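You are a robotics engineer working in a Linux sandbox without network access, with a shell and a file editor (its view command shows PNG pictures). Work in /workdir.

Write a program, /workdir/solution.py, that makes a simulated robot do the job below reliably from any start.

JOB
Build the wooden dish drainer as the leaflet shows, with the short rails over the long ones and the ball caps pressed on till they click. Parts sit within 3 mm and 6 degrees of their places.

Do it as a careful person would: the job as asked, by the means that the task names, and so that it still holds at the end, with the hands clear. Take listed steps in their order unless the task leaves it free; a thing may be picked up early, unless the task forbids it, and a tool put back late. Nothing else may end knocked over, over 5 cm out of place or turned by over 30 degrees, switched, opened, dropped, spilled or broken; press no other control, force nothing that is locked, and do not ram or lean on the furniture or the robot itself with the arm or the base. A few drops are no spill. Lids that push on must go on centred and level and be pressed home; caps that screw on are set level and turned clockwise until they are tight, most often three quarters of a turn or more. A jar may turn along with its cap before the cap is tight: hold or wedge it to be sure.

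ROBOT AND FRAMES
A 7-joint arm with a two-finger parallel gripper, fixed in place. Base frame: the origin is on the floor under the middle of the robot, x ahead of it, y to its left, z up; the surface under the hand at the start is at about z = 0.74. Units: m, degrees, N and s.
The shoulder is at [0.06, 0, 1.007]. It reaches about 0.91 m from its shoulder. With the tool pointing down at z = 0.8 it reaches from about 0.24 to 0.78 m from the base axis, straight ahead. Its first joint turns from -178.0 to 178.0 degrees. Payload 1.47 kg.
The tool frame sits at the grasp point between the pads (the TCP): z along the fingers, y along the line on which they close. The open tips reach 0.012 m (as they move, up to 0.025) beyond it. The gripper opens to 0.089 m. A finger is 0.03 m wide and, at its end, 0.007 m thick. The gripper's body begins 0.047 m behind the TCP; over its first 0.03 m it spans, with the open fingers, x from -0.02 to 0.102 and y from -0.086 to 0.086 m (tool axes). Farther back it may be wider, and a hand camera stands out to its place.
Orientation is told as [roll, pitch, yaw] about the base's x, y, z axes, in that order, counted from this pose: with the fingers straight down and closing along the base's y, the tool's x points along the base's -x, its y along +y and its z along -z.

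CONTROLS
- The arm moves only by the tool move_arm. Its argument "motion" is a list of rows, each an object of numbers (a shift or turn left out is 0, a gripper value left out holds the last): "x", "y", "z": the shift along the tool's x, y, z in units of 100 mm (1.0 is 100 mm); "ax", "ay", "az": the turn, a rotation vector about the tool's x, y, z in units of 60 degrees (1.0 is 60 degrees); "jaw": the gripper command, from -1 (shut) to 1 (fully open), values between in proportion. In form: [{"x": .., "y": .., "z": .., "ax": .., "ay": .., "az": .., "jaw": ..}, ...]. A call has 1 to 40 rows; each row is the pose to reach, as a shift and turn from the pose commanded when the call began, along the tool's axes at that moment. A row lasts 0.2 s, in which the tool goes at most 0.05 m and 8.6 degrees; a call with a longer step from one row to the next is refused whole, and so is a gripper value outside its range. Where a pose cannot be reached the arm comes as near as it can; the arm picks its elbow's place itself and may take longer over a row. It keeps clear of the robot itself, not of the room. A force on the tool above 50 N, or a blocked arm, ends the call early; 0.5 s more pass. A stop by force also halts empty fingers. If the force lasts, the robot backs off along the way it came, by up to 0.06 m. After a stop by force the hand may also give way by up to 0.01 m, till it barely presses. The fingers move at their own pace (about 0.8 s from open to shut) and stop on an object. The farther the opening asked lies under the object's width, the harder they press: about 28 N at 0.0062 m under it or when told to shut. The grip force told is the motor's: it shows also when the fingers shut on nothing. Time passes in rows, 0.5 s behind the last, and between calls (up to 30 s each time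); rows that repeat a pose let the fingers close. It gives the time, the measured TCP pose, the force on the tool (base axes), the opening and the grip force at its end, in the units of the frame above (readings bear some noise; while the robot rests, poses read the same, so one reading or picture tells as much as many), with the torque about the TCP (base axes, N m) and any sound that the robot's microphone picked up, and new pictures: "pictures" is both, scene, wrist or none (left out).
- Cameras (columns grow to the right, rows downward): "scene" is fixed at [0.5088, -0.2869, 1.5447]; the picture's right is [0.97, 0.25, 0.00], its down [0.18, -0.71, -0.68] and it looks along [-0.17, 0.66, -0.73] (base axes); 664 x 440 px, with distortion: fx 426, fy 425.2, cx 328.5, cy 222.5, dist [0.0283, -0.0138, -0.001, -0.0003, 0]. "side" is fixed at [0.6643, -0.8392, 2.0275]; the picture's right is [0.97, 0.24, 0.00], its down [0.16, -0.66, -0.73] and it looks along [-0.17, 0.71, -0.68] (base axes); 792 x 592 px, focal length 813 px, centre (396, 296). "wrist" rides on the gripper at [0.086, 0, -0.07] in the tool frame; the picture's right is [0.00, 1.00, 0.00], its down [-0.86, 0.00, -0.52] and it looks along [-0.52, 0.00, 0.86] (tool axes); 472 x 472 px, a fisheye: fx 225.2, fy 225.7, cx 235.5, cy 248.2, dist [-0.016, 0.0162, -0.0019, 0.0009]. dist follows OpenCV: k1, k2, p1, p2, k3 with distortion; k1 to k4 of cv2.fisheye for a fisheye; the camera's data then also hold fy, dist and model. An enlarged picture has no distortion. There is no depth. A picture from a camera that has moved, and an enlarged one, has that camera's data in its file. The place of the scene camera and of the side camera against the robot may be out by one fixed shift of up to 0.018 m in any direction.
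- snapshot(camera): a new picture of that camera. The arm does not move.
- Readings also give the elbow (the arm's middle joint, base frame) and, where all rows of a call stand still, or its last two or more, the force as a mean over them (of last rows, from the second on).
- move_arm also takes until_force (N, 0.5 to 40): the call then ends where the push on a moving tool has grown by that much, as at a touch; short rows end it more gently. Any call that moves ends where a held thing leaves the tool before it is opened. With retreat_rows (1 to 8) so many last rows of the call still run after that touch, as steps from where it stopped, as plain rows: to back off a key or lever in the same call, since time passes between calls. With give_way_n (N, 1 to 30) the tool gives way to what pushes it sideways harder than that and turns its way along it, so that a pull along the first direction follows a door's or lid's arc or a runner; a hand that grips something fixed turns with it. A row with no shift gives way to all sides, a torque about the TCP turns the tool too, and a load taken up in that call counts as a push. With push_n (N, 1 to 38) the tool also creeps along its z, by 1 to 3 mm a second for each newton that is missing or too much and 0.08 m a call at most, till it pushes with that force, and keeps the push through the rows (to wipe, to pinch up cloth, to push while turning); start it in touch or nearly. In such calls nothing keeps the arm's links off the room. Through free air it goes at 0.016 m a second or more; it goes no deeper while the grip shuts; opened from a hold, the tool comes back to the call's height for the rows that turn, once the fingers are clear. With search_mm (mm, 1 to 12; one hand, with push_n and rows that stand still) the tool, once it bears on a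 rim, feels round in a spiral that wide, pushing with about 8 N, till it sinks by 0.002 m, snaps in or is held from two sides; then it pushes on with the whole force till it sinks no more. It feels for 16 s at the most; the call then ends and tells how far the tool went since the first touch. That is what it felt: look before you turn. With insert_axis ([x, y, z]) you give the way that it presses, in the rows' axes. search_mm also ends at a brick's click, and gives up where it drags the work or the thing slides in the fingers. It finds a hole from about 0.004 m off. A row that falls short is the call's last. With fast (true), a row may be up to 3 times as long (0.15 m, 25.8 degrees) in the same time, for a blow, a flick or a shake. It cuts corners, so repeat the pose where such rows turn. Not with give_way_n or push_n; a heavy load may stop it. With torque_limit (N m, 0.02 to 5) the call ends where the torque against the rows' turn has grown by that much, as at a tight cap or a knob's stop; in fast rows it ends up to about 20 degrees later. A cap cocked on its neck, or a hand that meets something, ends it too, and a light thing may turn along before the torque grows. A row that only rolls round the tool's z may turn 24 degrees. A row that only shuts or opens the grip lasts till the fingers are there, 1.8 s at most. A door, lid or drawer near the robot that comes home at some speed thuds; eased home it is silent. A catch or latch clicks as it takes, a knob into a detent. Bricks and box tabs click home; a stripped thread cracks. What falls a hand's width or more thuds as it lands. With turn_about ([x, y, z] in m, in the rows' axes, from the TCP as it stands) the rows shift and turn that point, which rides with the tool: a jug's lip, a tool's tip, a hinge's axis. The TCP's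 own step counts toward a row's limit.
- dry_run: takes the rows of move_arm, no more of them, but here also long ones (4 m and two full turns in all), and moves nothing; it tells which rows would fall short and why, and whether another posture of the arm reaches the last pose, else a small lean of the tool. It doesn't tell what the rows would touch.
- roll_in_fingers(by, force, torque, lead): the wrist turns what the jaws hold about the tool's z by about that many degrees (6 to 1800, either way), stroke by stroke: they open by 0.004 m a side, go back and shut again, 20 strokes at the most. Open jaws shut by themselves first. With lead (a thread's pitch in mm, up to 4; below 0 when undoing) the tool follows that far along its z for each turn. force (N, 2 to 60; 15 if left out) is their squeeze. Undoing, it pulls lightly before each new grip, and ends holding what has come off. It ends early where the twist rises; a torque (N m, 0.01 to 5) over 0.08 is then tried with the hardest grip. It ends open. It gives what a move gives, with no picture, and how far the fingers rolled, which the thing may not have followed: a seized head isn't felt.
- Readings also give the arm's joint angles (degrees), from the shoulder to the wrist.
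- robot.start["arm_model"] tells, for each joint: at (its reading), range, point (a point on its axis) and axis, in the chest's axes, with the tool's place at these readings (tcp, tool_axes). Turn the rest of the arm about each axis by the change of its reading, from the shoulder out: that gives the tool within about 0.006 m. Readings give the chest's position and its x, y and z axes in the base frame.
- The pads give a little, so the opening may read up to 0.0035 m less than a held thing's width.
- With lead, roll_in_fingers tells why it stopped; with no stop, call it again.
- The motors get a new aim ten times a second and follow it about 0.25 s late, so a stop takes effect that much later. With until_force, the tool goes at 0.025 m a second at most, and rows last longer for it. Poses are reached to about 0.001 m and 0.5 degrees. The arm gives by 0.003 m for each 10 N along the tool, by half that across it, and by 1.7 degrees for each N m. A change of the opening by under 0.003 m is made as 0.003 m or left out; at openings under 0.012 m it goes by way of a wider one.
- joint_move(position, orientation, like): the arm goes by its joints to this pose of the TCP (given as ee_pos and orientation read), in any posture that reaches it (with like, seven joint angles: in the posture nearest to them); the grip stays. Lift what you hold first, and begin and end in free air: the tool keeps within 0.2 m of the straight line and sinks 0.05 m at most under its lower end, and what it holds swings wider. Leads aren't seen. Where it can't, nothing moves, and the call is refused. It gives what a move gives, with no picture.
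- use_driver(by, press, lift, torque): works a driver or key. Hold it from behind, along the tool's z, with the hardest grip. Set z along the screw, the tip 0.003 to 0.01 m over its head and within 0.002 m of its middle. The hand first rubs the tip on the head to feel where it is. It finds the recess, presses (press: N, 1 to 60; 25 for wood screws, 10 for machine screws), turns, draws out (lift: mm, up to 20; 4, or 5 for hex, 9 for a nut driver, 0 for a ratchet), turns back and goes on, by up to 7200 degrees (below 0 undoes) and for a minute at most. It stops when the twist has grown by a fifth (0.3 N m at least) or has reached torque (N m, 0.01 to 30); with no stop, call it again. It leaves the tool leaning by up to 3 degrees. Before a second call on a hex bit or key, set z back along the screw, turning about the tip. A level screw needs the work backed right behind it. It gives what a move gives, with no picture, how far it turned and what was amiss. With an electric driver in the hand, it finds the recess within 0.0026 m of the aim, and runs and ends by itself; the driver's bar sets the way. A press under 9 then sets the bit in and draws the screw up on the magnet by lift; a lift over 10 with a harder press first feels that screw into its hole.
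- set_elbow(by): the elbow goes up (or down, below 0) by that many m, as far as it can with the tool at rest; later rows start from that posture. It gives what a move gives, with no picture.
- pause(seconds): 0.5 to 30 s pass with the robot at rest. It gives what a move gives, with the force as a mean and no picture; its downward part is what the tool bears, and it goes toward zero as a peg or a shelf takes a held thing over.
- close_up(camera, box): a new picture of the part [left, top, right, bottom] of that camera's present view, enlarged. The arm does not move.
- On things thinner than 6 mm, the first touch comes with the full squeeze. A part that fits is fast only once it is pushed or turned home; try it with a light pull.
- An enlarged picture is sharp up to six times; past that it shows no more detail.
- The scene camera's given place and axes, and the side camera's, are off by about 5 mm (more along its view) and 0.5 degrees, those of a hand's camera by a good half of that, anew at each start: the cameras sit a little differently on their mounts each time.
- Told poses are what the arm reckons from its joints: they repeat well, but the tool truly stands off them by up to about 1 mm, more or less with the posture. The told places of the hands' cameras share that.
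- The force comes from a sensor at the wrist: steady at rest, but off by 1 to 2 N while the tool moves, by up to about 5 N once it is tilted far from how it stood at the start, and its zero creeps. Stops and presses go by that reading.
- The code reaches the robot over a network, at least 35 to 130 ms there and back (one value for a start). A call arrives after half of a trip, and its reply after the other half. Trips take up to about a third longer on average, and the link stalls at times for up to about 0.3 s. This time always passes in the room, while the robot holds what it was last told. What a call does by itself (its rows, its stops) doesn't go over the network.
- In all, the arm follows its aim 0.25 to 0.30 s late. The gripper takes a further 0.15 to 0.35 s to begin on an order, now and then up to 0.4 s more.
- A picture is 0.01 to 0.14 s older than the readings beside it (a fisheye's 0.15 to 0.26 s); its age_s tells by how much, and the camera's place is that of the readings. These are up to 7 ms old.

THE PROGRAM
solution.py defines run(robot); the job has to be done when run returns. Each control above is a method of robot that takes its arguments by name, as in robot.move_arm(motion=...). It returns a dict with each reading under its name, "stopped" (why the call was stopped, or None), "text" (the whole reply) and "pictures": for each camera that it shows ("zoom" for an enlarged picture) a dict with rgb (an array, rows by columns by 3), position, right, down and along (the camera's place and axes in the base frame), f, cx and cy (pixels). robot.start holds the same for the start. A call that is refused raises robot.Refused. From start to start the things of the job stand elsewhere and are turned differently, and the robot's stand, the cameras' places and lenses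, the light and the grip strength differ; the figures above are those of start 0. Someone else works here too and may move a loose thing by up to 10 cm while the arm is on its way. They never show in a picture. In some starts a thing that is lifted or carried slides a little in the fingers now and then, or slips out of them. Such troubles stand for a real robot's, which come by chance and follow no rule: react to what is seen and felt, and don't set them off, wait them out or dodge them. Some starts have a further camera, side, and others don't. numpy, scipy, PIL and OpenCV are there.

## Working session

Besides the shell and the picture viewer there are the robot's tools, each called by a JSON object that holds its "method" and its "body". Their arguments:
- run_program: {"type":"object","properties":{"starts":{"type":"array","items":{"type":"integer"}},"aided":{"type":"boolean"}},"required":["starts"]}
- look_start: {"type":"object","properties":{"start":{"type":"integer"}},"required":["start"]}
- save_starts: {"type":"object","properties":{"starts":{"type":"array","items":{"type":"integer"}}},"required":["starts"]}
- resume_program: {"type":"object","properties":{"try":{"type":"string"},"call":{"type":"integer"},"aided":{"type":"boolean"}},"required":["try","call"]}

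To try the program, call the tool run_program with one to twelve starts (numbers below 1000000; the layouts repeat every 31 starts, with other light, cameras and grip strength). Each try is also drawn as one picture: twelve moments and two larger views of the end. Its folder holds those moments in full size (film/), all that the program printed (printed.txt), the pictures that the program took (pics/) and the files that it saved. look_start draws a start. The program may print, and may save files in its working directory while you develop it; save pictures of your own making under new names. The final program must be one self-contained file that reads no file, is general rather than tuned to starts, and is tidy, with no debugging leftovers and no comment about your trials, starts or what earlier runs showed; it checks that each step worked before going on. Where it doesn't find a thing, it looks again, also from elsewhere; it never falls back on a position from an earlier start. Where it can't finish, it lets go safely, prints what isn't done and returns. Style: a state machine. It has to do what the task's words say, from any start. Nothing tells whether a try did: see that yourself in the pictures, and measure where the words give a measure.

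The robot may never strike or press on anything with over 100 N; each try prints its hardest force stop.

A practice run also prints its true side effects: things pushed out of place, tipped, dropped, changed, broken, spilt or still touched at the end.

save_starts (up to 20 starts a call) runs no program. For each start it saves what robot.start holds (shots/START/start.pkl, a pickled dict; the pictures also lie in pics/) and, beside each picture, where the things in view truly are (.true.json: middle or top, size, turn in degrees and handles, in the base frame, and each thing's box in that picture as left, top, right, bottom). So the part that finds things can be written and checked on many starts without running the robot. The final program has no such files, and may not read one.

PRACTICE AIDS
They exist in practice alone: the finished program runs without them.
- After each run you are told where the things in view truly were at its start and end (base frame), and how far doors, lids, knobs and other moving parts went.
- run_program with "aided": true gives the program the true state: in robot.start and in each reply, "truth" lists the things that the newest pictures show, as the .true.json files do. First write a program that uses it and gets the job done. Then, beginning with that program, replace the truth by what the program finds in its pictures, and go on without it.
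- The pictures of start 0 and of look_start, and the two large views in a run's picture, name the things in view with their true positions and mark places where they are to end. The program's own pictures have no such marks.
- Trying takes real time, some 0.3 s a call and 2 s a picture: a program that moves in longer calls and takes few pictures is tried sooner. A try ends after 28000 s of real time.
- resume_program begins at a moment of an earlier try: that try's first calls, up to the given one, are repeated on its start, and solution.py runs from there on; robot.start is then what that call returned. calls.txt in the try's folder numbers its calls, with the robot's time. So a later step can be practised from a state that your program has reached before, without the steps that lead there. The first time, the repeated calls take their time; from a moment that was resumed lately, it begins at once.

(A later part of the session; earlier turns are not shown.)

```bash
cd /workdir && cat dev/s0_head.py dev/s1_geom.py dev/s2_view.py dev/s4_arm.py
```

```text
"""Builds the wooden dish drainer: pegs, posts, long rails, short rails, ball caps, cutlery pot."""
import cv2
import numpy as np
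from scipy import ndimage
from scipy.optimize import least_squares
from scipy.spatial.transform import Rotation

X, Y, Z = np.eye(3)


# ---------------------------------------------------------------- geometry

def unit(v):
    return v / (np.linalg.norm(v, axis=-1, keepdims=True) + 1e-12)


def wrap(degrees):
    return (degrees + 180.0) % 360.0 - 180.0


def turn(axis, degrees):
    """Rotation matrix (or stack of them) about a unit axis."""
    return Rotation.from_rotvec(np.multiply.outer(degrees, axis), degrees=True).as_matrix()


def bearing(v):
    return np.degrees(np.arctan2(v[..., 1], v[..., 0]))


def level(degrees):
    """Horizontal unit vector with that bearing."""
    a = np.radians(degrees)
    return np.stack([np.cos(a), np.sin(a), np.zeros_like(a)], -1)


def angle_between(a, b):
    return np.degrees(np.arccos(np.clip(np.sum(unit(a) * unit(b), -1), -1, 1)))


def at_height(p, z):
    return np.array([p[0], p[1], z])


def axes_along(axis):
    """A frame with its z along an axis and its y level."""
    side = unit(np.cross(Z, axis) + 1e-7 * Y)
    return np.column_stack([np.cross(side, axis), side, axis])


def tool_axes(heading, lean=0.0):
    """Tool pointing down, its x along `heading`, the fingers leaning that way by `lean` degrees."""
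    return turn(Z, heading) @ np.diag([1.0, -1.0, -1.0]) @ turn(Y, lean)


class Pose:
    """A rigid placement; `a @ b` chains two, `a(points)` maps points."""

    def __init__(self, p=(0, 0, 0), R=None):
        self.p = np.array(p, float)
        self.R = np.eye(3) if R is None else np.array(R, float)

    @staticmethod
    def flat(x, y, z, yaw):
        return Pose((x, y, z), turn(Z, yaw))

    def __call__(self, points):
        return np.asarray(points) @ self.R.T + self.p

    def __matmul__(self, other):
        product = self.R @ other.R
        return Pose(self(other.p), 1.5 * product - 0.5 * product @ product.T @ product)  # stays orthonormal

    def inverse(self):
        return Pose(-self.R.T @ self.p, self.R.T)

    def shifted(self, by):
        return Pose(self.p + by, self.R)

    def nudged(self, step):
        """Moved along its own axes by step[:3] (mm) and turned about them by step[3:] (degrees)."""
        return self @ Pose(step[:3] / 1000, Rotation.from_rotvec(step[3:], degrees=True).as_matrix())

    def gap_to(self, other):
        """Distance and angle to another pose."""
        angle = Rotation.from_matrix(self.R.T @ other.R).magnitude()
        return np.linalg.norm(self.p - other.p), np.degrees(angle)

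    @property
    def yaw(self):
        return bearing(self.R[:, 0])


# ---------------------------------------------------------------- pictures

class View:
    """A picture with its camera. `fix` corrects the camera's told place (see Pose.nudged)."""

    def __init__(self, picture, fix):
        self.rgb = picture["rgb"].astype(np.float32)
        self.height, self.width = self.rgb.shape[:2]
        axes = np.array([picture[k] for k in ("right", "down", "along")]).T
        self.told = Pose(picture["position"], Rotation.from_matrix(axes).as_matrix())
        self.pose = self.told.nudged(fix)
        self.focal = np.array([picture["f"], picture.get("fy", picture["f"])])
        self.centre = np.array([picture["cx"], picture["cy"]])
        self.model = picture.get("model")
        self.dist = picture.get("dist")
        self.screens = []

    @property
    def eye(self):
        return self.pose.p

    def project(self, points):
        q = (np.asarray(points) - self.eye) @ self.pose.R
        xy, depth = q[..., :2], q[..., 2:]
        if self.model == "fisheye":
            radius = np.linalg.norm(xy, axis=-1, keepdims=True) + 1e-12
            theta = np.minimum(np.arctan2(radius, depth), 1.7)
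            xy = xy / radius * theta * np.polyval([*self.dist[::-1], 1], theta ** 2)
        else:
            xy = np.clip(xy / np.maximum(depth, 1e-6), -20, 20)
            if self.model:
                k1, k2, p1, p2, k3 = self.dist
                r2 = np.minimum(np.sum(xy ** 2, -1, keepdims=True), 1.5)
                slant = np.array([p2, p1])
                xy = xy * (np.polyval([k3, k2, k1, 1], r2) + 2 * (xy @ slant)[..., None]) + r2 * slant
        return xy * self.focal + self.centre

    def rays(self, pixels):
        """Unit rays (base frame) through pixels."""
        xy = (np.asarray(pixels, float) - self.centre) / self.focal
        if self.model == "fisheye":
            radius = np.linalg.norm(xy, axis=-1, keepdims=True) + 1e-12
            theta = radius
            for _ in range(5):
                theta = radius / np.polyval([*self.dist[::-1], 1], theta ** 2)
            q = np.concatenate([xy / radius * np.sin(theta), np.cos(theta)], -1)
        else:
            if self.model:
                xy = cv2.undistortPoints(xy.reshape(-1, 1, 2), np.eye(3), np.array(self.dist)).reshape(xy.shape)
            q = np.concatenate([xy, np.ones_like(xy[..., :1])], -1)
        return unit(q) @ self.pose.R.T

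    def on_plane(self, pixels, z):
        rays = self.rays(pixels)
        return self.eye + rays * (z - self.eye[2]) / np.minimum(rays[..., 2:], -1e-6)

    def inside(self, pixels):
        ok = np.all((pixels >= 1) & (pixels <= [self.width - 2, self.height - 2]), -1)
        if self.model == "fisheye":
            ok &= np.linalg.norm((pixels - self.centre) / self.focal, axis=-1) < 1.08
        return ok

    def lookup(self, pixels, image):
        """Values of an image of the picture's size at pixels; NaN outside the picture."""
        rows = pixels.reshape(-1, pixels.shape[-2], 2).astype(np.float32)
        values = np.concatenate([cv2.remap(image, rows[i:i + 30000], None, cv2.INTER_LINEAR)
                                 for i in range(0, len(rows), 30000)])
        values = values.reshape(pixels.shape[:-1] + image.shape[2:])
        values[~self.inside(pixels)] = np.nan
        return values

    def sample(self, points):
        return self.lookup(self.project(points), self.rgb)

    def pixel_size(self, point):
        """Width in metres that one pixel covers at a point."""
        d = np.asarray(point) - self.eye
        slant = 1.0 if self.model == "fisheye" else np.maximum(unit(d) @ self.pose.R[:, 2], 0.2) ** 1.5
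        return np.linalg.norm(d, axis=-1) * slant / self.focal[0]

    def hidden(self, points):
        """Which points lie behind something that is known to stand in the way."""
        blocked = np.zeros(points.shape[:-1], bool)
        for box in self.screens:
            blocked |= box.hides(self.eye, points)
        return blocked


# ---------------------------------------------------------------- the arm

UPPER_ARM, FOREARM, FOREARM_KINK, WRIST_OFFSET, HAND_LENGTH = 0.2977, 0.3512, 12.75, 0.076, 0.247
FULL_GAP = 0.0889
POINTING_DOWN = np.diag([-1.0, 1.0, -1.0])


def tip_reach(gap):
    """How far the finger tips stand beyond the TCP at an opening."""
    return np.sqrt(0.055 ** 2 - (gap / 2 - 0.009) ** 2) - 0.030


def hand_boxes(gap):
    """The hand's solids in the tool frame, fingers first."""
    tip, inner, here = tip_reach(gap), gap / 2, Pose()
    boxes = []
    for s in (1, -1):
        boxes += [Box(here, (-0.016, s * inner, tip - 0.011), (0.016, s * (inner + 0.0075), tip)),
                  Box(here, (-0.016, s * inner, tip - 0.038), (0.016, s * (inner + 0.015), tip - 0.010))]
    for s in (1, -1):
        boxes += [Box(here, (-0.018, s * (inner + 0.004), tip - 0.055), (0.018, s * (inner + 0.026), tip - 0.036)),
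                  Box(here, (-0.016, s * (inner + 0.004), -0.085), (0.016, s * (0.056 + gap / 3), tip - 0.052))]
    return boxes + [Box(here, (-0.021, -0.052, -0.080), (0.021, 0.052, -0.046)),
                    Box(here, (-0.038, -0.052, -0.170), (0.038, 0.052, -0.080)),
                    Box(here, (-0.064, -0.020, -0.120), (-0.030, 0.020, -0.076)),
                    Box(here, (0.068, -0.020, -0.105), (0.110, 0.020, -0.046)),
                    Box(here, (0.030, -0.010, -0.135), (0.090, 0.010, -0.085))]


def skin(boxes, spacing=0.011):
    """Points spread over the surfaces of boxes."""
    points = []
    for box in boxes:
        ticks = [np.linspace(-h, h, max(2, int(np.ceil(2 * h / spacing)) + 1)) for h in box.half]
        grid = np.stack(np.meshgrid(*ticks), -1).reshape(-1, 3)
        points.append(box.pose(grid[np.any(np.isclose(np.abs(grid), box.half), 1)]))
    return np.vstack(points)


class Posture:
    """How the arm stands, with its elbow up, for a tool pose."""

    def __init__(self, shoulder, pose):
        axis = pose.R[:, 2]
        self.flange = pose.p - HAND_LENGTH * axis
        forearm = unit((self.flange - shoulder) * [1, 1, 0])
        for _ in range(6):
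            offset = unit(forearm - (forearm @ axis) * axis)
            self.wrist = self.flange - WRIST_OFFSET * offset
            way = self.wrist - shoulder
            self.span = np.linalg.norm(way)
            out = unit(way * [1, 1, 0])
            cosine = (UPPER_ARM ** 2 + self.span ** 2 - FOREARM ** 2) / (2 * UPPER_ARM * self.span)
            rise = np.arcsin(way[2] / self.span) + np.arccos(np.clip(cosine, -1, 1))
            self.elbow = shoulder + UPPER_ARM * (np.cos(rise) * out + np.sin(rise) * Z)
            dip = np.arctan2((self.wrist - self.elbow)[2], (self.wrist - self.elbow) @ out) - np.radians(FOREARM_KINK)
            forearm = np.cos(dip) * out + np.sin(dip) * Z
        self.bend = np.degrees(np.arccos(forearm @ axis))
        self.swivel = np.degrees(np.arccos(np.clip(np.cross(axis, offset) @ np.cross(out, Z), -1, 1)))
        self.roll = np.degrees(np.arctan2(-offset @ pose.R[:, 1], offset @ pose.R[:, 0]))

    @property
    def easy(self):
        """Within reach and well away from the joints' limits and the wrist's dead point."""
        return 0.19 < self.span < 0.636 and 18 < self.bend < 150 and self.swivel < 85 and abs(self.roll) < 155

    @property
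    def possible(self):
        """Good enough to pass through."""
        return 0.17 < self.span < 0.642 and 10 < self.bend < 160 and self.swivel < 100 and abs(self.roll) < 168

    def spine(self):
        """Points along the middle of the wrist and forearm."""
        return np.vstack([np.linspace(self.flange, self.wrist, 3), np.linspace(self.wrist, self.elbow, 6)])


class Arm:
    """Moves the tool in the base frame and keeps the latest readings."""

    def __init__(self, robot):
        self.robot = robot
        self.shoulder = np.array(robot.start["chest position"]) + robot.start["arm_model"]["point"][1]
        self.jaw, self.heard = 1.0, ""
        self.read(robot.start)
        self.aim = self.pose

    def read(self, reply):
        turned = Rotation.from_euler("xyz", reply["orientation"], degrees=True).as_matrix()
        self.pose = Pose(reply["ee_pos"], turned @ POINTING_DOWN)
        self.force = np.array(reply.get("mean force", reply["wrist_force"]))
        self.torque = np.array(reply["wrist_torque"])
        self.gap = reply["finger_gap"]
        self.joints = np.array(reply["joint angles"])
        self.heard += str(reply.get("heard", ""))
        self.reply = reply

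    def posture(self, pose):
        return Posture(self.shoulder, pose)

    def polar(self, pose):
        """A pose as bearing, radius, height, lean (two) and twist, all told from the shoulder's axis."""
        out = pose.p - self.shoulder
        local = turn(Z, -bearing(out)) @ pose.R
        lean = unit(np.cross(-Z, local[:, 2])) * angle_between(-Z, local[:, 2])
        twist = bearing(Rotation.from_rotvec(-lean, degrees=True).apply(local[:, 0]))
        return np.array([bearing(out), np.hypot(out[0], out[1]), pose.p[2], lean[0], lean[1], twist])

    def from_polar(self, polar):
        heading, radius, z, lean_x, lean_y, twist = polar
        lean = Rotation.from_rotvec([lean_x, lean_y, 0], degrees=True).as_matrix()
        return Pose(at_height(self.shoulder + radius * level(heading), z), turn(Z, heading) @ lean @ tool_axes(twist))

    def run(self, poses, **options):
        """Sends poses as rows. Returns why the arm stopped early, or None."""
        for first in range(0, len(poses), 40):
            batch, back = poses[first:first + 40], self.aim.inverse()
            rows = []
            for pose in batch:
                step = back @ pose
                values = np.r_[step.p * 10, Rotation.from_matrix(step.R).as_rotvec(degrees=True) / 60]
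                rows.append(dict(zip(("x", "y", "z", "ax", "ay", "az"), values.tolist()), jaw=self.jaw))
            self.read(self.robot.move_arm(motion=rows, **options))
            stopped = self.reply["stopped"]
            if stopped and "on the row's line" in stopped:
                way = unit(batch[-1].p - self.aim.p)
                self.aim = Pose(self.aim.p + way * (way @ (self.pose.p - self.aim.p)), batch[-1].R)
            elif stopped or "push_n" in options or "give_way_n" in options:
                self.aim = self.pose
            else:
                self.aim = batch[-1]
            if stopped:
                return stopped
        return None

    def resync(self):
        """At rest in free air: draws the reckoned aim to within the joints' play of the measured pose."""
        shift, swing = self.aim.p - self.pose.p, Rotation.from_matrix(self.pose.R.T @ self.aim.R).as_rotvec(True)
        self.aim = self.pose.nudged(np.r_[0, 0, 0, swing.clip(-0.15, 0.15)]).shifted(shift.clip(-0.0004, 0.0004))

    def line(self, goal, step=0.02, rest=0, **options):
        """A straight move in rows of at most `step`, then `rest` rows standing still."""
        distance, angle = self.aim.gap_to(goal)
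        count = int(max(1, np.ceil(distance / step), np.ceil(angle / 5)))
        swing = Rotation.from_matrix(self.aim.R.T @ goal.R).as_rotvec()
        poses = [Pose(self.aim.p + t * (goal.p - self.aim.p), self.aim.R @ Rotation.from_rotvec(t * swing).as_matrix())
                 for t in np.arange(1, count + 1) / count]
        return self.run(poses + [goal] * rest, **options)

    def press(self, force, rows, **options):
        """Bears straight down with a steady force."""
        return self.run([self.aim] * rows, push_n=force, insert_axis=(-self.aim.R[2]).tolist(), **options)

    def ease(self, idle):
        """Backs off till the force is back at `idle`, its reading in free air."""
        for _ in range(4):
            load = self.force - idle
            if np.linalg.norm(load) < 1.5:
                break
            self.line(self.aim.shifted(load * [0.00015, 0.00015, 0.0005]), 0.005, rest=2)
        self.resync()

    def set_gap(self, gap):
        self.jaw = float(np.clip(2 * gap / FULL_GAP - 1, -1, 1))

    def grip(self, gap):
        """Opens or shuts the fingers at rest."""
        self.set_gap(gap)
        self.run([self.aim] * 3)

    def wait(self, seconds):
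        self.read(self.robot.pause(seconds=seconds))

    def raise_elbow(self):
        """Undoes the sideways drift of the elbow."""
        if abs(wrap(self.joints[2])) > 20:
            self.read(self.robot.set_elbow(by=0.1))
            self.resync()

    def jump(self, goal):
        """Goes to a pose by the joints, into the elbow-up posture."""
        angles = Rotation.from_matrix(goal.R @ POINTING_DOWN).as_euler("xyz", degrees=True)
        heading, *_, twist = self.polar(goal)
        self.read(self.robot.joint_move(position=goal.p.tolist(), orientation=angles.tolist(),
                                        like=[float(heading), -15, 0, 115, 0, 65, float(-twist)]))
        self.aim = self.pose if self.reply["stopped"] else goal
```

```bash
cd /workdir && cat dev/s5_things.py
```

```text
# ---------------------------------------------------------------- the kit (metres)

TABLE = 0.74
BOARD_TOP, TRAY_TOP = TABLE + 0.024, TABLE + 0.012
HOLE_DEPTH = BLOCK_HEIGHT = 0.018
HERE = Pose()

PEG_HOLES = [(x, y) for y in (0.04, -0.04) for x in (-0.088, -0.044, 0.0)]
CORNER_HOLES = [(x, y) for y in (0.102, -0.102) for x in (-0.132, 0.132)]
RECESS, RECESS_RADIUS = (0.072, 0.0), 0.0303
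TRAY_PEGS = [(x, y) for y in (-0.018, 0.042) for x in (-0.07, 0.0, 0.07)]
TRAY_POSTS = [(x, 0.122) for x in (-0.087, -0.029, 0.029, 0.087)]
TRAY_POT = (0.0, -0.1, 0.0)

BOARD_EDGES = np.vstack([rectangle_edges(0.3, 0.24, 0, BRIGHT, 0.01), arc_edges((*RECESS, 0), RECESS_RADIUS, DARK, 32)]
                        + [arc_edges((x, y, 0), 0.0072, DARK, 16) for x, y in PEG_HOLES + CORNER_HOLES])
TRAY_EDGES = rectangle_edges(0.236, 0.324, 0, DARK, 0.01, corner=0.016)
LEAFLET_TOP = np.array([0, 0.15, 0.26])
LEAFLET_EDGES = np.vstack([line_edges(-0.21 * X, 0.21 * X, -Y, BRIGHT, 0.012)]
                          + [edge_rows(np.outer(np.repeat([0.1, 0.3, 0.5, 0.7], 3), LEAFLET_TOP) + 0.21 * s * X,
                                       unit(LEAFLET_TOP), s * X, BRIGHT) for s in (1, -1)])


def round_boxes(radius, low, high):
    """Boxes that together fill an upright cylinder."""
    if radius < 0.008:
        return [Box(HERE, (-radius, -radius, low), (radius, radius, high))]
    return [Box(Pose.flat(0, 0, 0, yaw), (-radius, -0.41 * radius, low), (radius, 0.41 * radius, high))
            for yaw in (0, 45, 90, 135)]


def overshoot_marks(axis, across, half_length, radius):
    """Marks just past both ends of a long thing, where its outline must not run on."""
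    return np.array([[*(end * (half_length + beyond) * axis + side * radius * across), *axis, -0.025]
                     for end in (1, -1) for side in (1, -1) for beyond in (0.011, 0.023)])


class Grasp:
    """The tool's pose in a part's frame: the point `contact` lies `depth` from the tips and `aside` along the pads."""

    def __init__(self, kind, contact, lean, depth, aside=0.0, cost=0.0):
        self.tool = Pose(contact, tool_axes(0, lean)) @ Pose((-aside, 0, depth - tip_reach(kind.width)))
        self.cost = cost


class Kind:
    """What all parts of one sort share.

    `grasps` serve to seat a part and `shifts` to set it down elsewhere; `spins` leave its shape unchanged;
    `spine` holds distances from its middle along its `axis`, and its radii there.
    """

    is_round = True
    is_green = is_reversible = False

    def usable(self, grasps):
        """Those grasps in which the part keeps clear of the hand behind the fingers."""
        body, hand = skin(self.boxes), hand_boxes(self.width)[4:]
        return [grasp for grasp in grasps if min(box.distance(grasp.tool.inverse()(body)).min() for box in hand) > 0.003]

    def sag(self, axes):
        """How far each station of the spine reaches below the part's middle."""
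        along, radii = self.spine
        return radii * np.sqrt(np.clip(1 - axes[..., 2:] ** 2, 0, 1)) - along * axes[..., 2:]

    def resting_height(self, relief, middles, axes):
        """The lowest that the middle can lie, for many placements."""
        stations = middles[:, None] + self.spine[0][:, None] * axes[:, None]
        return np.max(relief.ground(stations) + self.sag(axes), 1)


class Turned(Kind):
    """A turned part; its frame is at its foot, with z along it. `sections` (radius, from z, to z) enclose it."""

    axis = Z

    def __init__(self, name, profile, sections, mark_count):
        self.name, self.edges, self.height, self.length = name, profile.edges, profile.height, profile.height
        self.width = 2 * profile.radius
        self.opening = min(self.width + 0.018, FULL_GAP)
        self.middle = self.height / 2 * Z
        self.boxes = [box for section in sections for box in round_boxes(*np.array(section) / 1000)]
        self.spins = [Pose(R=turn(Z, angle)) for angle in range(0, 360, 15)]
        stations = np.vstack([np.linspace(a, b, 2 + int(abs(b[1] - a[1]) / 0.015))[1:]
                              for a, b in zip(profile.corners, profile.corners[1:])])
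        self.spine = stations[:, 1] - self.height / 2, stations[:, 0]
        sketches = [profile.edges(self.middle + 0.22 * turn(Y, angle) @ Z) for angle in range(2, 180, 4)]
        usual = np.mean([len(edges) for edges in sketches])
        self.marks = np.array([np.column_stack([edges[np.linspace(0, len(edges) - 1, mark_count).astype(int), :6],
                                                np.full(mark_count, len(edges) / usual / mark_count)])
                               for edges in sketches])
        self.marks[..., :3] -= self.middle

    def pose_at(self, middle, axis):
        return Pose(middle, axes_along(axis)) @ Pose(-self.middle)

    def outline(self, middles, axes, eye):
        """Points, tangents and weights of the edges that show from `eye`, for many placements."""
        side = unit(np.cross(axes, eye - middles))
        frames = np.stack([np.cross(side, axes), side, axes], 1)
        marks = self.marks[np.minimum(angle_between(axes, eye - middles) // 4, 44).astype(int)]
        return middles[:, None] + marks[..., :3] @ frames, marks[..., 3:6] @ frames, marks[..., 6]


class Rod(Turned):
    """A long turned part that is held `hold` above its foot."""

    def __init__(self, name, profile, sections, hold, leans, is_reversible=False, is_green=False):
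        super().__init__(name, profile, sections, 26)
        self.is_green, self.is_reversible = is_green, is_reversible
        if is_reversible:
            self.spins += [Pose(self.height * Z, turn(X, 180)) @ spin for spin in self.spins]
        beyond = overshoot_marks(Z, Y, self.height / 2, sections[0][0] / 1000)
        self.marks = np.concatenate([self.marks, np.broadcast_to(beyond, (len(self.marks), *beyond.shape))], 1)
        self.grasps = [Grasp(self, hold * Z, lean, 0.014, cost=abs(lean) / 30) for lean in leans]
        holds = np.arange(hold, 0.03, -0.019)
        self.shifts = self.usable(Grasp(self, z * Z, lean, depth, aside, cost=(hold - z) * 20 + abs(aside) * 200)
                                  for z in holds for lean, depth, aside in self.slants(profile.radius))

    @staticmethod
    def slants(radius):
        """(lean, depth, aside) that keep the fingers' corners off the ground when the rod lies flat."""
        found = [(lean, 0.012, 0.0) for lean in (0, 20, 40, -20)]
        for lean in (-90, -75, -55, -45, -35, -30, 55, 65, 70, 75, 80, 90):
            tip = np.radians(90 - abs(lean))
            for room in (min(radius - 0.0017, 0.02), 0.004):
                depth = min(0.014, max(0.003, room / 2), room) if tip else min(room, 0.014)
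                overhang = np.clip((room - depth * np.cos(tip)) / (np.sin(tip) + 1e-9), 0, 0.016) if tip else 0.016
                found.append((lean, depth, np.sign(lean) * (0.016 - overhang)))
        return found

    @staticmethod
    def likely_axes(rng, count):
        """Directions in which a dropped rod tends to lie."""
        draw = rng.random(count)
        rise = np.select([draw < 0.1, draw < 0.55, draw < 0.85], [89.9, 0, rng.normal(0, 12, count)],
                         rng.uniform(-80, 80, count))
        return unit(level(rng.uniform(0, 360, count)) + np.tan(np.radians(rise))[:, None] * Z)

    @staticmethod
    def unrest(tilt):
        """The cost of setting a rod down at a tilt, for the sake of what remains to do."""
        return 0.0 if tilt < 1 else 70.0 if abs(tilt - 90) < 1 else np.inf


class Cap(Turned):
    is_green = True

    def __init__(self):
        dome = [(13 * np.cos(a), 12.3 + 13 * np.sin(a)) for a in np.radians(range(0, 91, 15))]
        profile = Profile([(0, 12), (4.7, 12), (4.7, 0), (9, 0), (12.2, 5)] + dome, (2, 3, 5))
        super().__init__("ball cap", profile, [(13, 0, 25.3)], 64)
        self.grasps = [Grasp(self, self.middle, lean, depth, aside - lean * 0.00012,
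                             abs(lean) / 25 + abs(aside) * 200 + (0.008 - depth) * 500)
                       for lean in (0, 10, 20, 30, 40, -10) for depth in (0.008, 0.005) for aside in (0, 0.007, -0.007)]
        self.shifts = [Grasp(self, self.middle, lean, 0.005, aside, abs(aside + 0.003) * 150)
                       for lean in range(-180, 180, 5) for aside in (-0.007, -0.003, 0.002, 0.007)]

    @staticmethod
    def likely_axes(rng, count):
        return unit(np.where(rng.random((count, 1)) < 0.05, Z + 0.001 * X, rng.normal(size=(count, 3))))

    @staticmethod
    def unrest(tilt):
        """Up to a small tilt a cap drops onto its flat; above that it has to be turned again."""
        return tilt / 4 if tilt < 16 else 20 + tilt / 2


class Rail(Kind):
    """A flat bar with a hole at each end; its frame is under its middle, with x along it."""

    axis = X
    spins = [HERE, Pose(R=turn(Z, 180))]
    is_round, is_reversible = False, True
    width, height, opening = 0.024, 0.010, 0.042

    def __init__(self, name, length):
        self.name, self.length = name, length
        self.middle = self.height / 2 * Z
        self.boxes = [Box(HERE, (-length / 2, -0.012, 0), (length / 2, 0.012, self.height))]
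        self.spine = np.linspace(-0.5, 0.5, 31) * length, self.height / 2
        self.holes = [s * (length / 2 - 0.014) for s in (1, -1)]
        self.top_edges = self._face(self.height, 0.005, 24)
        face = self._face(self.height / 2, 0.03, 4)[:, :6]
        self.marks = np.vstack([np.column_stack([face, np.full(len(face), 1 / len(face))]),
                                overshoot_marks(X, Y, length / 2, 0.012)])
        self.grasps = [Grasp(self, (x, 0, 0.005), lean, depth, -0.0002 * lean,
                             abs(x - 0.03) * 20 + abs(lean) / 30 + (0.008 - depth) * 600)
                       for x in (-0.04, 0.0, 0.03, 0.045) for lean in (0, 10, 20, 30, -10) for depth in (0.008, 0.003)]
        self.shifts = [Grasp(self, (x, 0, 0.005), lean, 0.003, -0.0003 * lean, abs(x) * 40 + abs(lean) / 30)
                       for x in np.linspace(-0.4, 0.4, 9) * length for lean in (0, 15, 30, -15)]

    def _face(self, z, spacing, count):
        return np.vstack([rectangle_edges(self.length, self.width, z, BRIGHT, spacing)]
                         + [arc_edges((x, 0, z), 0.005, DARK, count) for x in self.holes])

    def edges(self, eye):
        return self.top_edges

    def pose_at(self, middle, axis):
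        return Pose(middle, axes_along(axis) @ turn(Y, -90)) @ Pose(-self.middle)

    def outline(self, middles, axes, eye):
        side = unit(np.cross(Z, axes))
        frames = np.stack([axes, side, np.cross(axes, side)], 1)
        return middles[:, None] + self.marks[:, :3] @ frames, self.marks[:, 3:6] @ frames, self.marks[:, 6]

    @staticmethod
    def likely_axes(rng, count):
        slope = rng.normal(0, 0.2, (count, 1)) * (rng.random((count, 1)) < 0.6)
        return unit(level(rng.uniform(0, 360, count)) + slope * Z)

    @staticmethod
    def unrest(tilt):
        return 0.0 if tilt < 1 else np.inf


PEG = Rod("peg", Profile([(0, 0), (4.5, 0), (6, 1.5), (6, 108.5), (4.5, 110), (0, 110)], (4,)),
          [(6, 0, 110)], 0.094, (0, 10, 20, 30, -10), is_reversible=True)
POST = Rod("post", Profile([(0, 0), (4.5, 0), (6, 1.5), (6, 16), (10, 16), (10, 62), (4.5, 62), (4.5, 91.5), (3, 93),
                            (0, 93)], (5, 8)),
           [(6, 0, 16), (10, 16, 62), (4.5, 62, 93)], 0.047, (0, 10, 20, 30, 40, -10))
POT = Rod("cutlery pot", Profile([(0, 0), (29.5, 0), (29.5, 110), (27, 110), (27, 3), (0, 3)], (2, 3)),
          [(29.5, 0, 110)], 0.096, (0, 10, -10), is_green=True)
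CAP = Cap()
LONG_RAIL, SHORT_RAIL = Rail("long rail", 0.292), Rail("short rail", 0.232)

TRAY_RODS = [(PEG, Pose((x, y, 0))) for x, y in TRAY_PEGS] + [(POST, Pose((x, y, 0.002))) for x, y in TRAY_POSTS]
TRAY_RAILS = [(kind, Pose.flat(x, 0, 0.01, 90))
              for kind, x in zip((LONG_RAIL, SHORT_RAIL) * 2, (-0.084, -0.028, 0.028, 0.084))]


class Seat:
    """A part's place in the board's frame, and how far above it the part first meets its hole or pin."""

    def __init__(self, kind, pose, entry):
        self.kind, self.pose, self.entry = kind, pose, entry


SEATS = ([Seat(PEG, Pose((x, y, -HOLE_DEPTH)), HOLE_DEPTH) for x, y in PEG_HOLES]
         + [Seat(POST, Pose((x, y, -0.016)), 0.016) for x, y in CORNER_HOLES]
         + [Seat(LONG_RAIL, Pose((0, y, 0.046)), 0.031) for y in (0.102, -0.102)]
         + [Seat(SHORT_RAIL, Pose.flat(x, 0, 0.056, 90), 0.021) for x in (-0.132, 0.132)]
         + [Seat(CAP, Pose((x, y, 0.066)), 0.011) for x, y in CORNER_HOLES]
         + [Seat(POT, Pose((*RECESS, -HOLE_DEPTH)), HOLE_DEPTH)])


class Base:
    """The board or a tray. Its frame is on its top face; `spots` are places on it where a part can be set down."""

    def __init__(self, name, top, extents, spots):
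        self.name, self.top, self.spots = name, top, np.array(spots)
        self.shape = [Box(HERE, low, high) for low, high in extents]
        self.pose = None

    def boxes(self):
        return [box.moved(self.pose) for box in self.shape] if self.pose else []


KNOWN, ROUGH, LOST = "known", "roughly known", "lost"


class Part:
    """One piece of the kit: where it is believed to be, how well that is known, and its seat once it is in."""

    def __init__(self, kind, pose, base=None, status=KNOWN):
        self.kind, self.pose, self.base, self.status = kind, pose, base, status
        self.seat = None

    @property
    def middle(self):
        return self.pose(self.kind.middle)

    @property
    def tilt(self):
        return angle_between(self.pose.R[:, 2], Z)

    def ends(self):
        """Groups of points on it that are worth a close view."""
        if self.kind.is_round:
            return [self.pose([(0, 0, 0), self.kind.height * Z])]
        return [self.pose([(x, 0, 0), (0.7 * x, 0, 0)]) for x in self.kind.holes]

    def boxes(self):
        if self.status == LOST:
            return [Box(Pose(at_height(self.middle, TABLE)), (-0.1, -0.1, 0), (0.1, 0.1, 0.03 + self.kind.height))]
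        return [box.moved(self.pose) for box in self.kind.boxes]


class World:
    """What is known about the things on the table."""

    def __init__(self):
        plate = ((-0.118, -0.162, -0.012), (0.118, 0.162, 0))
        self.board = Base("board", BOARD_TOP, [((-0.15, -0.12, -0.024), (0.15, 0.12, 0))],
                          [(x, y, 0) for x in (-0.066, 0.03, 0.085) for y in (-0.07, 0.07)])
        self.peg_tray = Base("peg tray", TRAY_TOP, [plate, ((-0.088, -0.036, 0), (0.088, 0.060, BLOCK_HEIGHT)),
                                                    ((-0.105, 0.105, 0), (0.105, 0.139, BLOCK_HEIGHT))],
                             [(x, -0.085, 0) for x in (-0.07, 0, 0.07)]
                             + [(x, 0.012, BLOCK_HEIGHT) for x in (-0.035, 0.035)])
        self.rail_tray = Base("rail tray", TRAY_TOP,
                              [plate] + [((-0.107, y - 0.005, 0), (0.107, y + 0.005, 0.01)) for y in (0.07, -0.07)],
                              [(x, y, 0) for x in (-0.07, 0, 0.07) for y in (-0.115, 0, 0.115)])
        self.bases = [self.board, self.peg_tray, self.rail_tray]
        self.leaflet = None
        self.parts = []

    def stock(self):
        """Lists the parts that come on the trays."""
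        for base, kit in ((self.peg_tray, TRAY_RODS), (self.rail_tray, TRAY_RAILS)):
            self.parts += [Part(kind, base.pose @ pose, base) for kind, pose in kit]

    def empty_seats(self):
        return [seat for seat in SEATS if all(part.seat is not seat for part in self.parts)]

    def seat_under(self, part):
        """The empty seat in which a part is found to sit, or None."""
        kind = part.kind
        for seat in self.empty_seats():
            pose = self.board.pose @ seat.pose
            swing = angle_between(pose.R @ kind.axis, part.pose.R @ kind.axis)
            if (seat.kind is kind and np.linalg.norm(pose(kind.middle) - part.middle) < 0.0025
                    and min(swing, 180 - swing if kind.is_reversible else swing) < 5):
                return seat
        return None

    def edges(self, base):
        """The level edges by which a base, with what it still carries, is recognised."""
        if base is self.board:
            return np.vstack([BOARD_EDGES] + [place_edges(part.kind.top_edges, part.seat.pose)
                                              for part in self.parts if part.seat and not part.kind.is_round])
        kit = TRAY_RODS if base is self.peg_tray else TRAY_RAILS
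        rows = [TRAY_EDGES]
        for kind, pose in kit:
            there = not self.parts or any(part.base is base and part.pose.gap_to(base.pose @ pose)[0] < 0.01
                                          for part in self.parts)
            if there and kind.is_round:
                radius, z = (0.006, 0.110) if kind is PEG else (0.010, 0.062)
                rows.append(arc_edges(pose(z * Z), radius, BRIGHT, 10))
            elif there:
                rows.append(place_edges(kind.top_edges[::2], pose))
            elif kind.is_round:
                rows.append(arc_edges(at_height(pose.p, BLOCK_HEIGHT), 0.0072, DARK, 10))
        return np.vstack(rows)

    def low_solids(self):
        return [box for base in self.bases for box in base.boxes()]

    def standing_solids(self, *left_out):
        leaflet = [Box(self.leaflet, (-0.215, 0.15 * t - 0.004, 0), (0.215, 0.17, 0.26 * t + 0.026))
                   for t in np.arange(0, 1, 0.1)] if self.leaflet else []
        return leaflet + [box for part in self.parts if part not in left_out for box in part.boxes()]

    def solids(self, *left_out):
        return self.low_solids() + self.standing_solids(*left_out)

    def floor(self):
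        """The relief of the bare table, board and trays."""
        relief = Relief(self.low_solids())
        relief.dig(self.board.pose((*RECESS, -HOLE_DEPTH)), RECESS_RADIUS)
        return relief

    def cups(self):
        """The mouths of the holes in the peg tray's blocks; they cradle a ball."""
        return self.peg_tray.pose([(x, y, BLOCK_HEIGHT) for x, y in TRAY_PEGS + TRAY_POSTS])

    def move(self, base, pose):
        """Takes a new pose for a base; what it carries goes along."""
        for part in self.parts:
            if part.base is base:
                part.pose = pose @ base.pose.inverse() @ part.pose
        base.pose = pose


class Relief:
    """A height map of the obstacles, widened by several margins. All approaches are from straight above."""

    CELL, CELLS = 0.002, 1100
    MARGINS = (0.0, 0.002, 0.006, 0.012, 0.024)

    def __init__(self, boxes):
        top = np.full((self.CELLS, self.CELLS), TABLE, np.float32)
        for corners in sorted((piece.wires(2) for box in boxes for piece in self._pieces(box)),
                              key=lambda corners: corners[:, 2].max()):
            cv2.fillConvexPoly(top, cv2.convexHull(self.cells(corners)), float(corners[:, 2].max()))
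        sizes = [2 * round(margin / self.CELL) + 1 for margin in self.MARGINS]
        self.maps = [cv2.dilate(top, cv2.getStructuringElement(cv2.MORPH_ELLIPSE, (n, n))) for n in sizes]

    @staticmethod
    def _pieces(box):
        """A sloping box cut into short lengths, so that its low end does not count as high."""
        longest = np.eye(3)[np.argmax(box.half)]
        count = 8 if 0.05 < abs(box.pose.R[2] @ longest) < 0.95 else 1
        half = box.half * (1 - longest + longest / count)
        return [Box(box.pose @ Pose((2 * k + 1 - count) * half * longest), -half, half) for k in range(count)]

    def dig(self, centre, radius):
        cv2.circle(self.maps[0], self.cells(centre).tolist(), round(radius / self.CELL), float(centre[2]), -1)

    def cells(self, points):
        return np.clip(np.round(points[..., :2] / self.CELL + self.CELLS / 2), 0, self.CELLS - 1).astype(np.int32)

    def ground(self, points, grade=0):
        cells = self.cells(points)
        return self.maps[grade][cells[..., 1], cells[..., 0]]

    def headroom(self, points, grade=-1):
        return np.min(points[:, 2] - self.ground(points, grade))

    def grade(self, points):
        """How many of the margins the points keep."""
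        return sum(self.headroom(points, grade) > 0.0008 for grade in range(len(self.MARGINS)))
```

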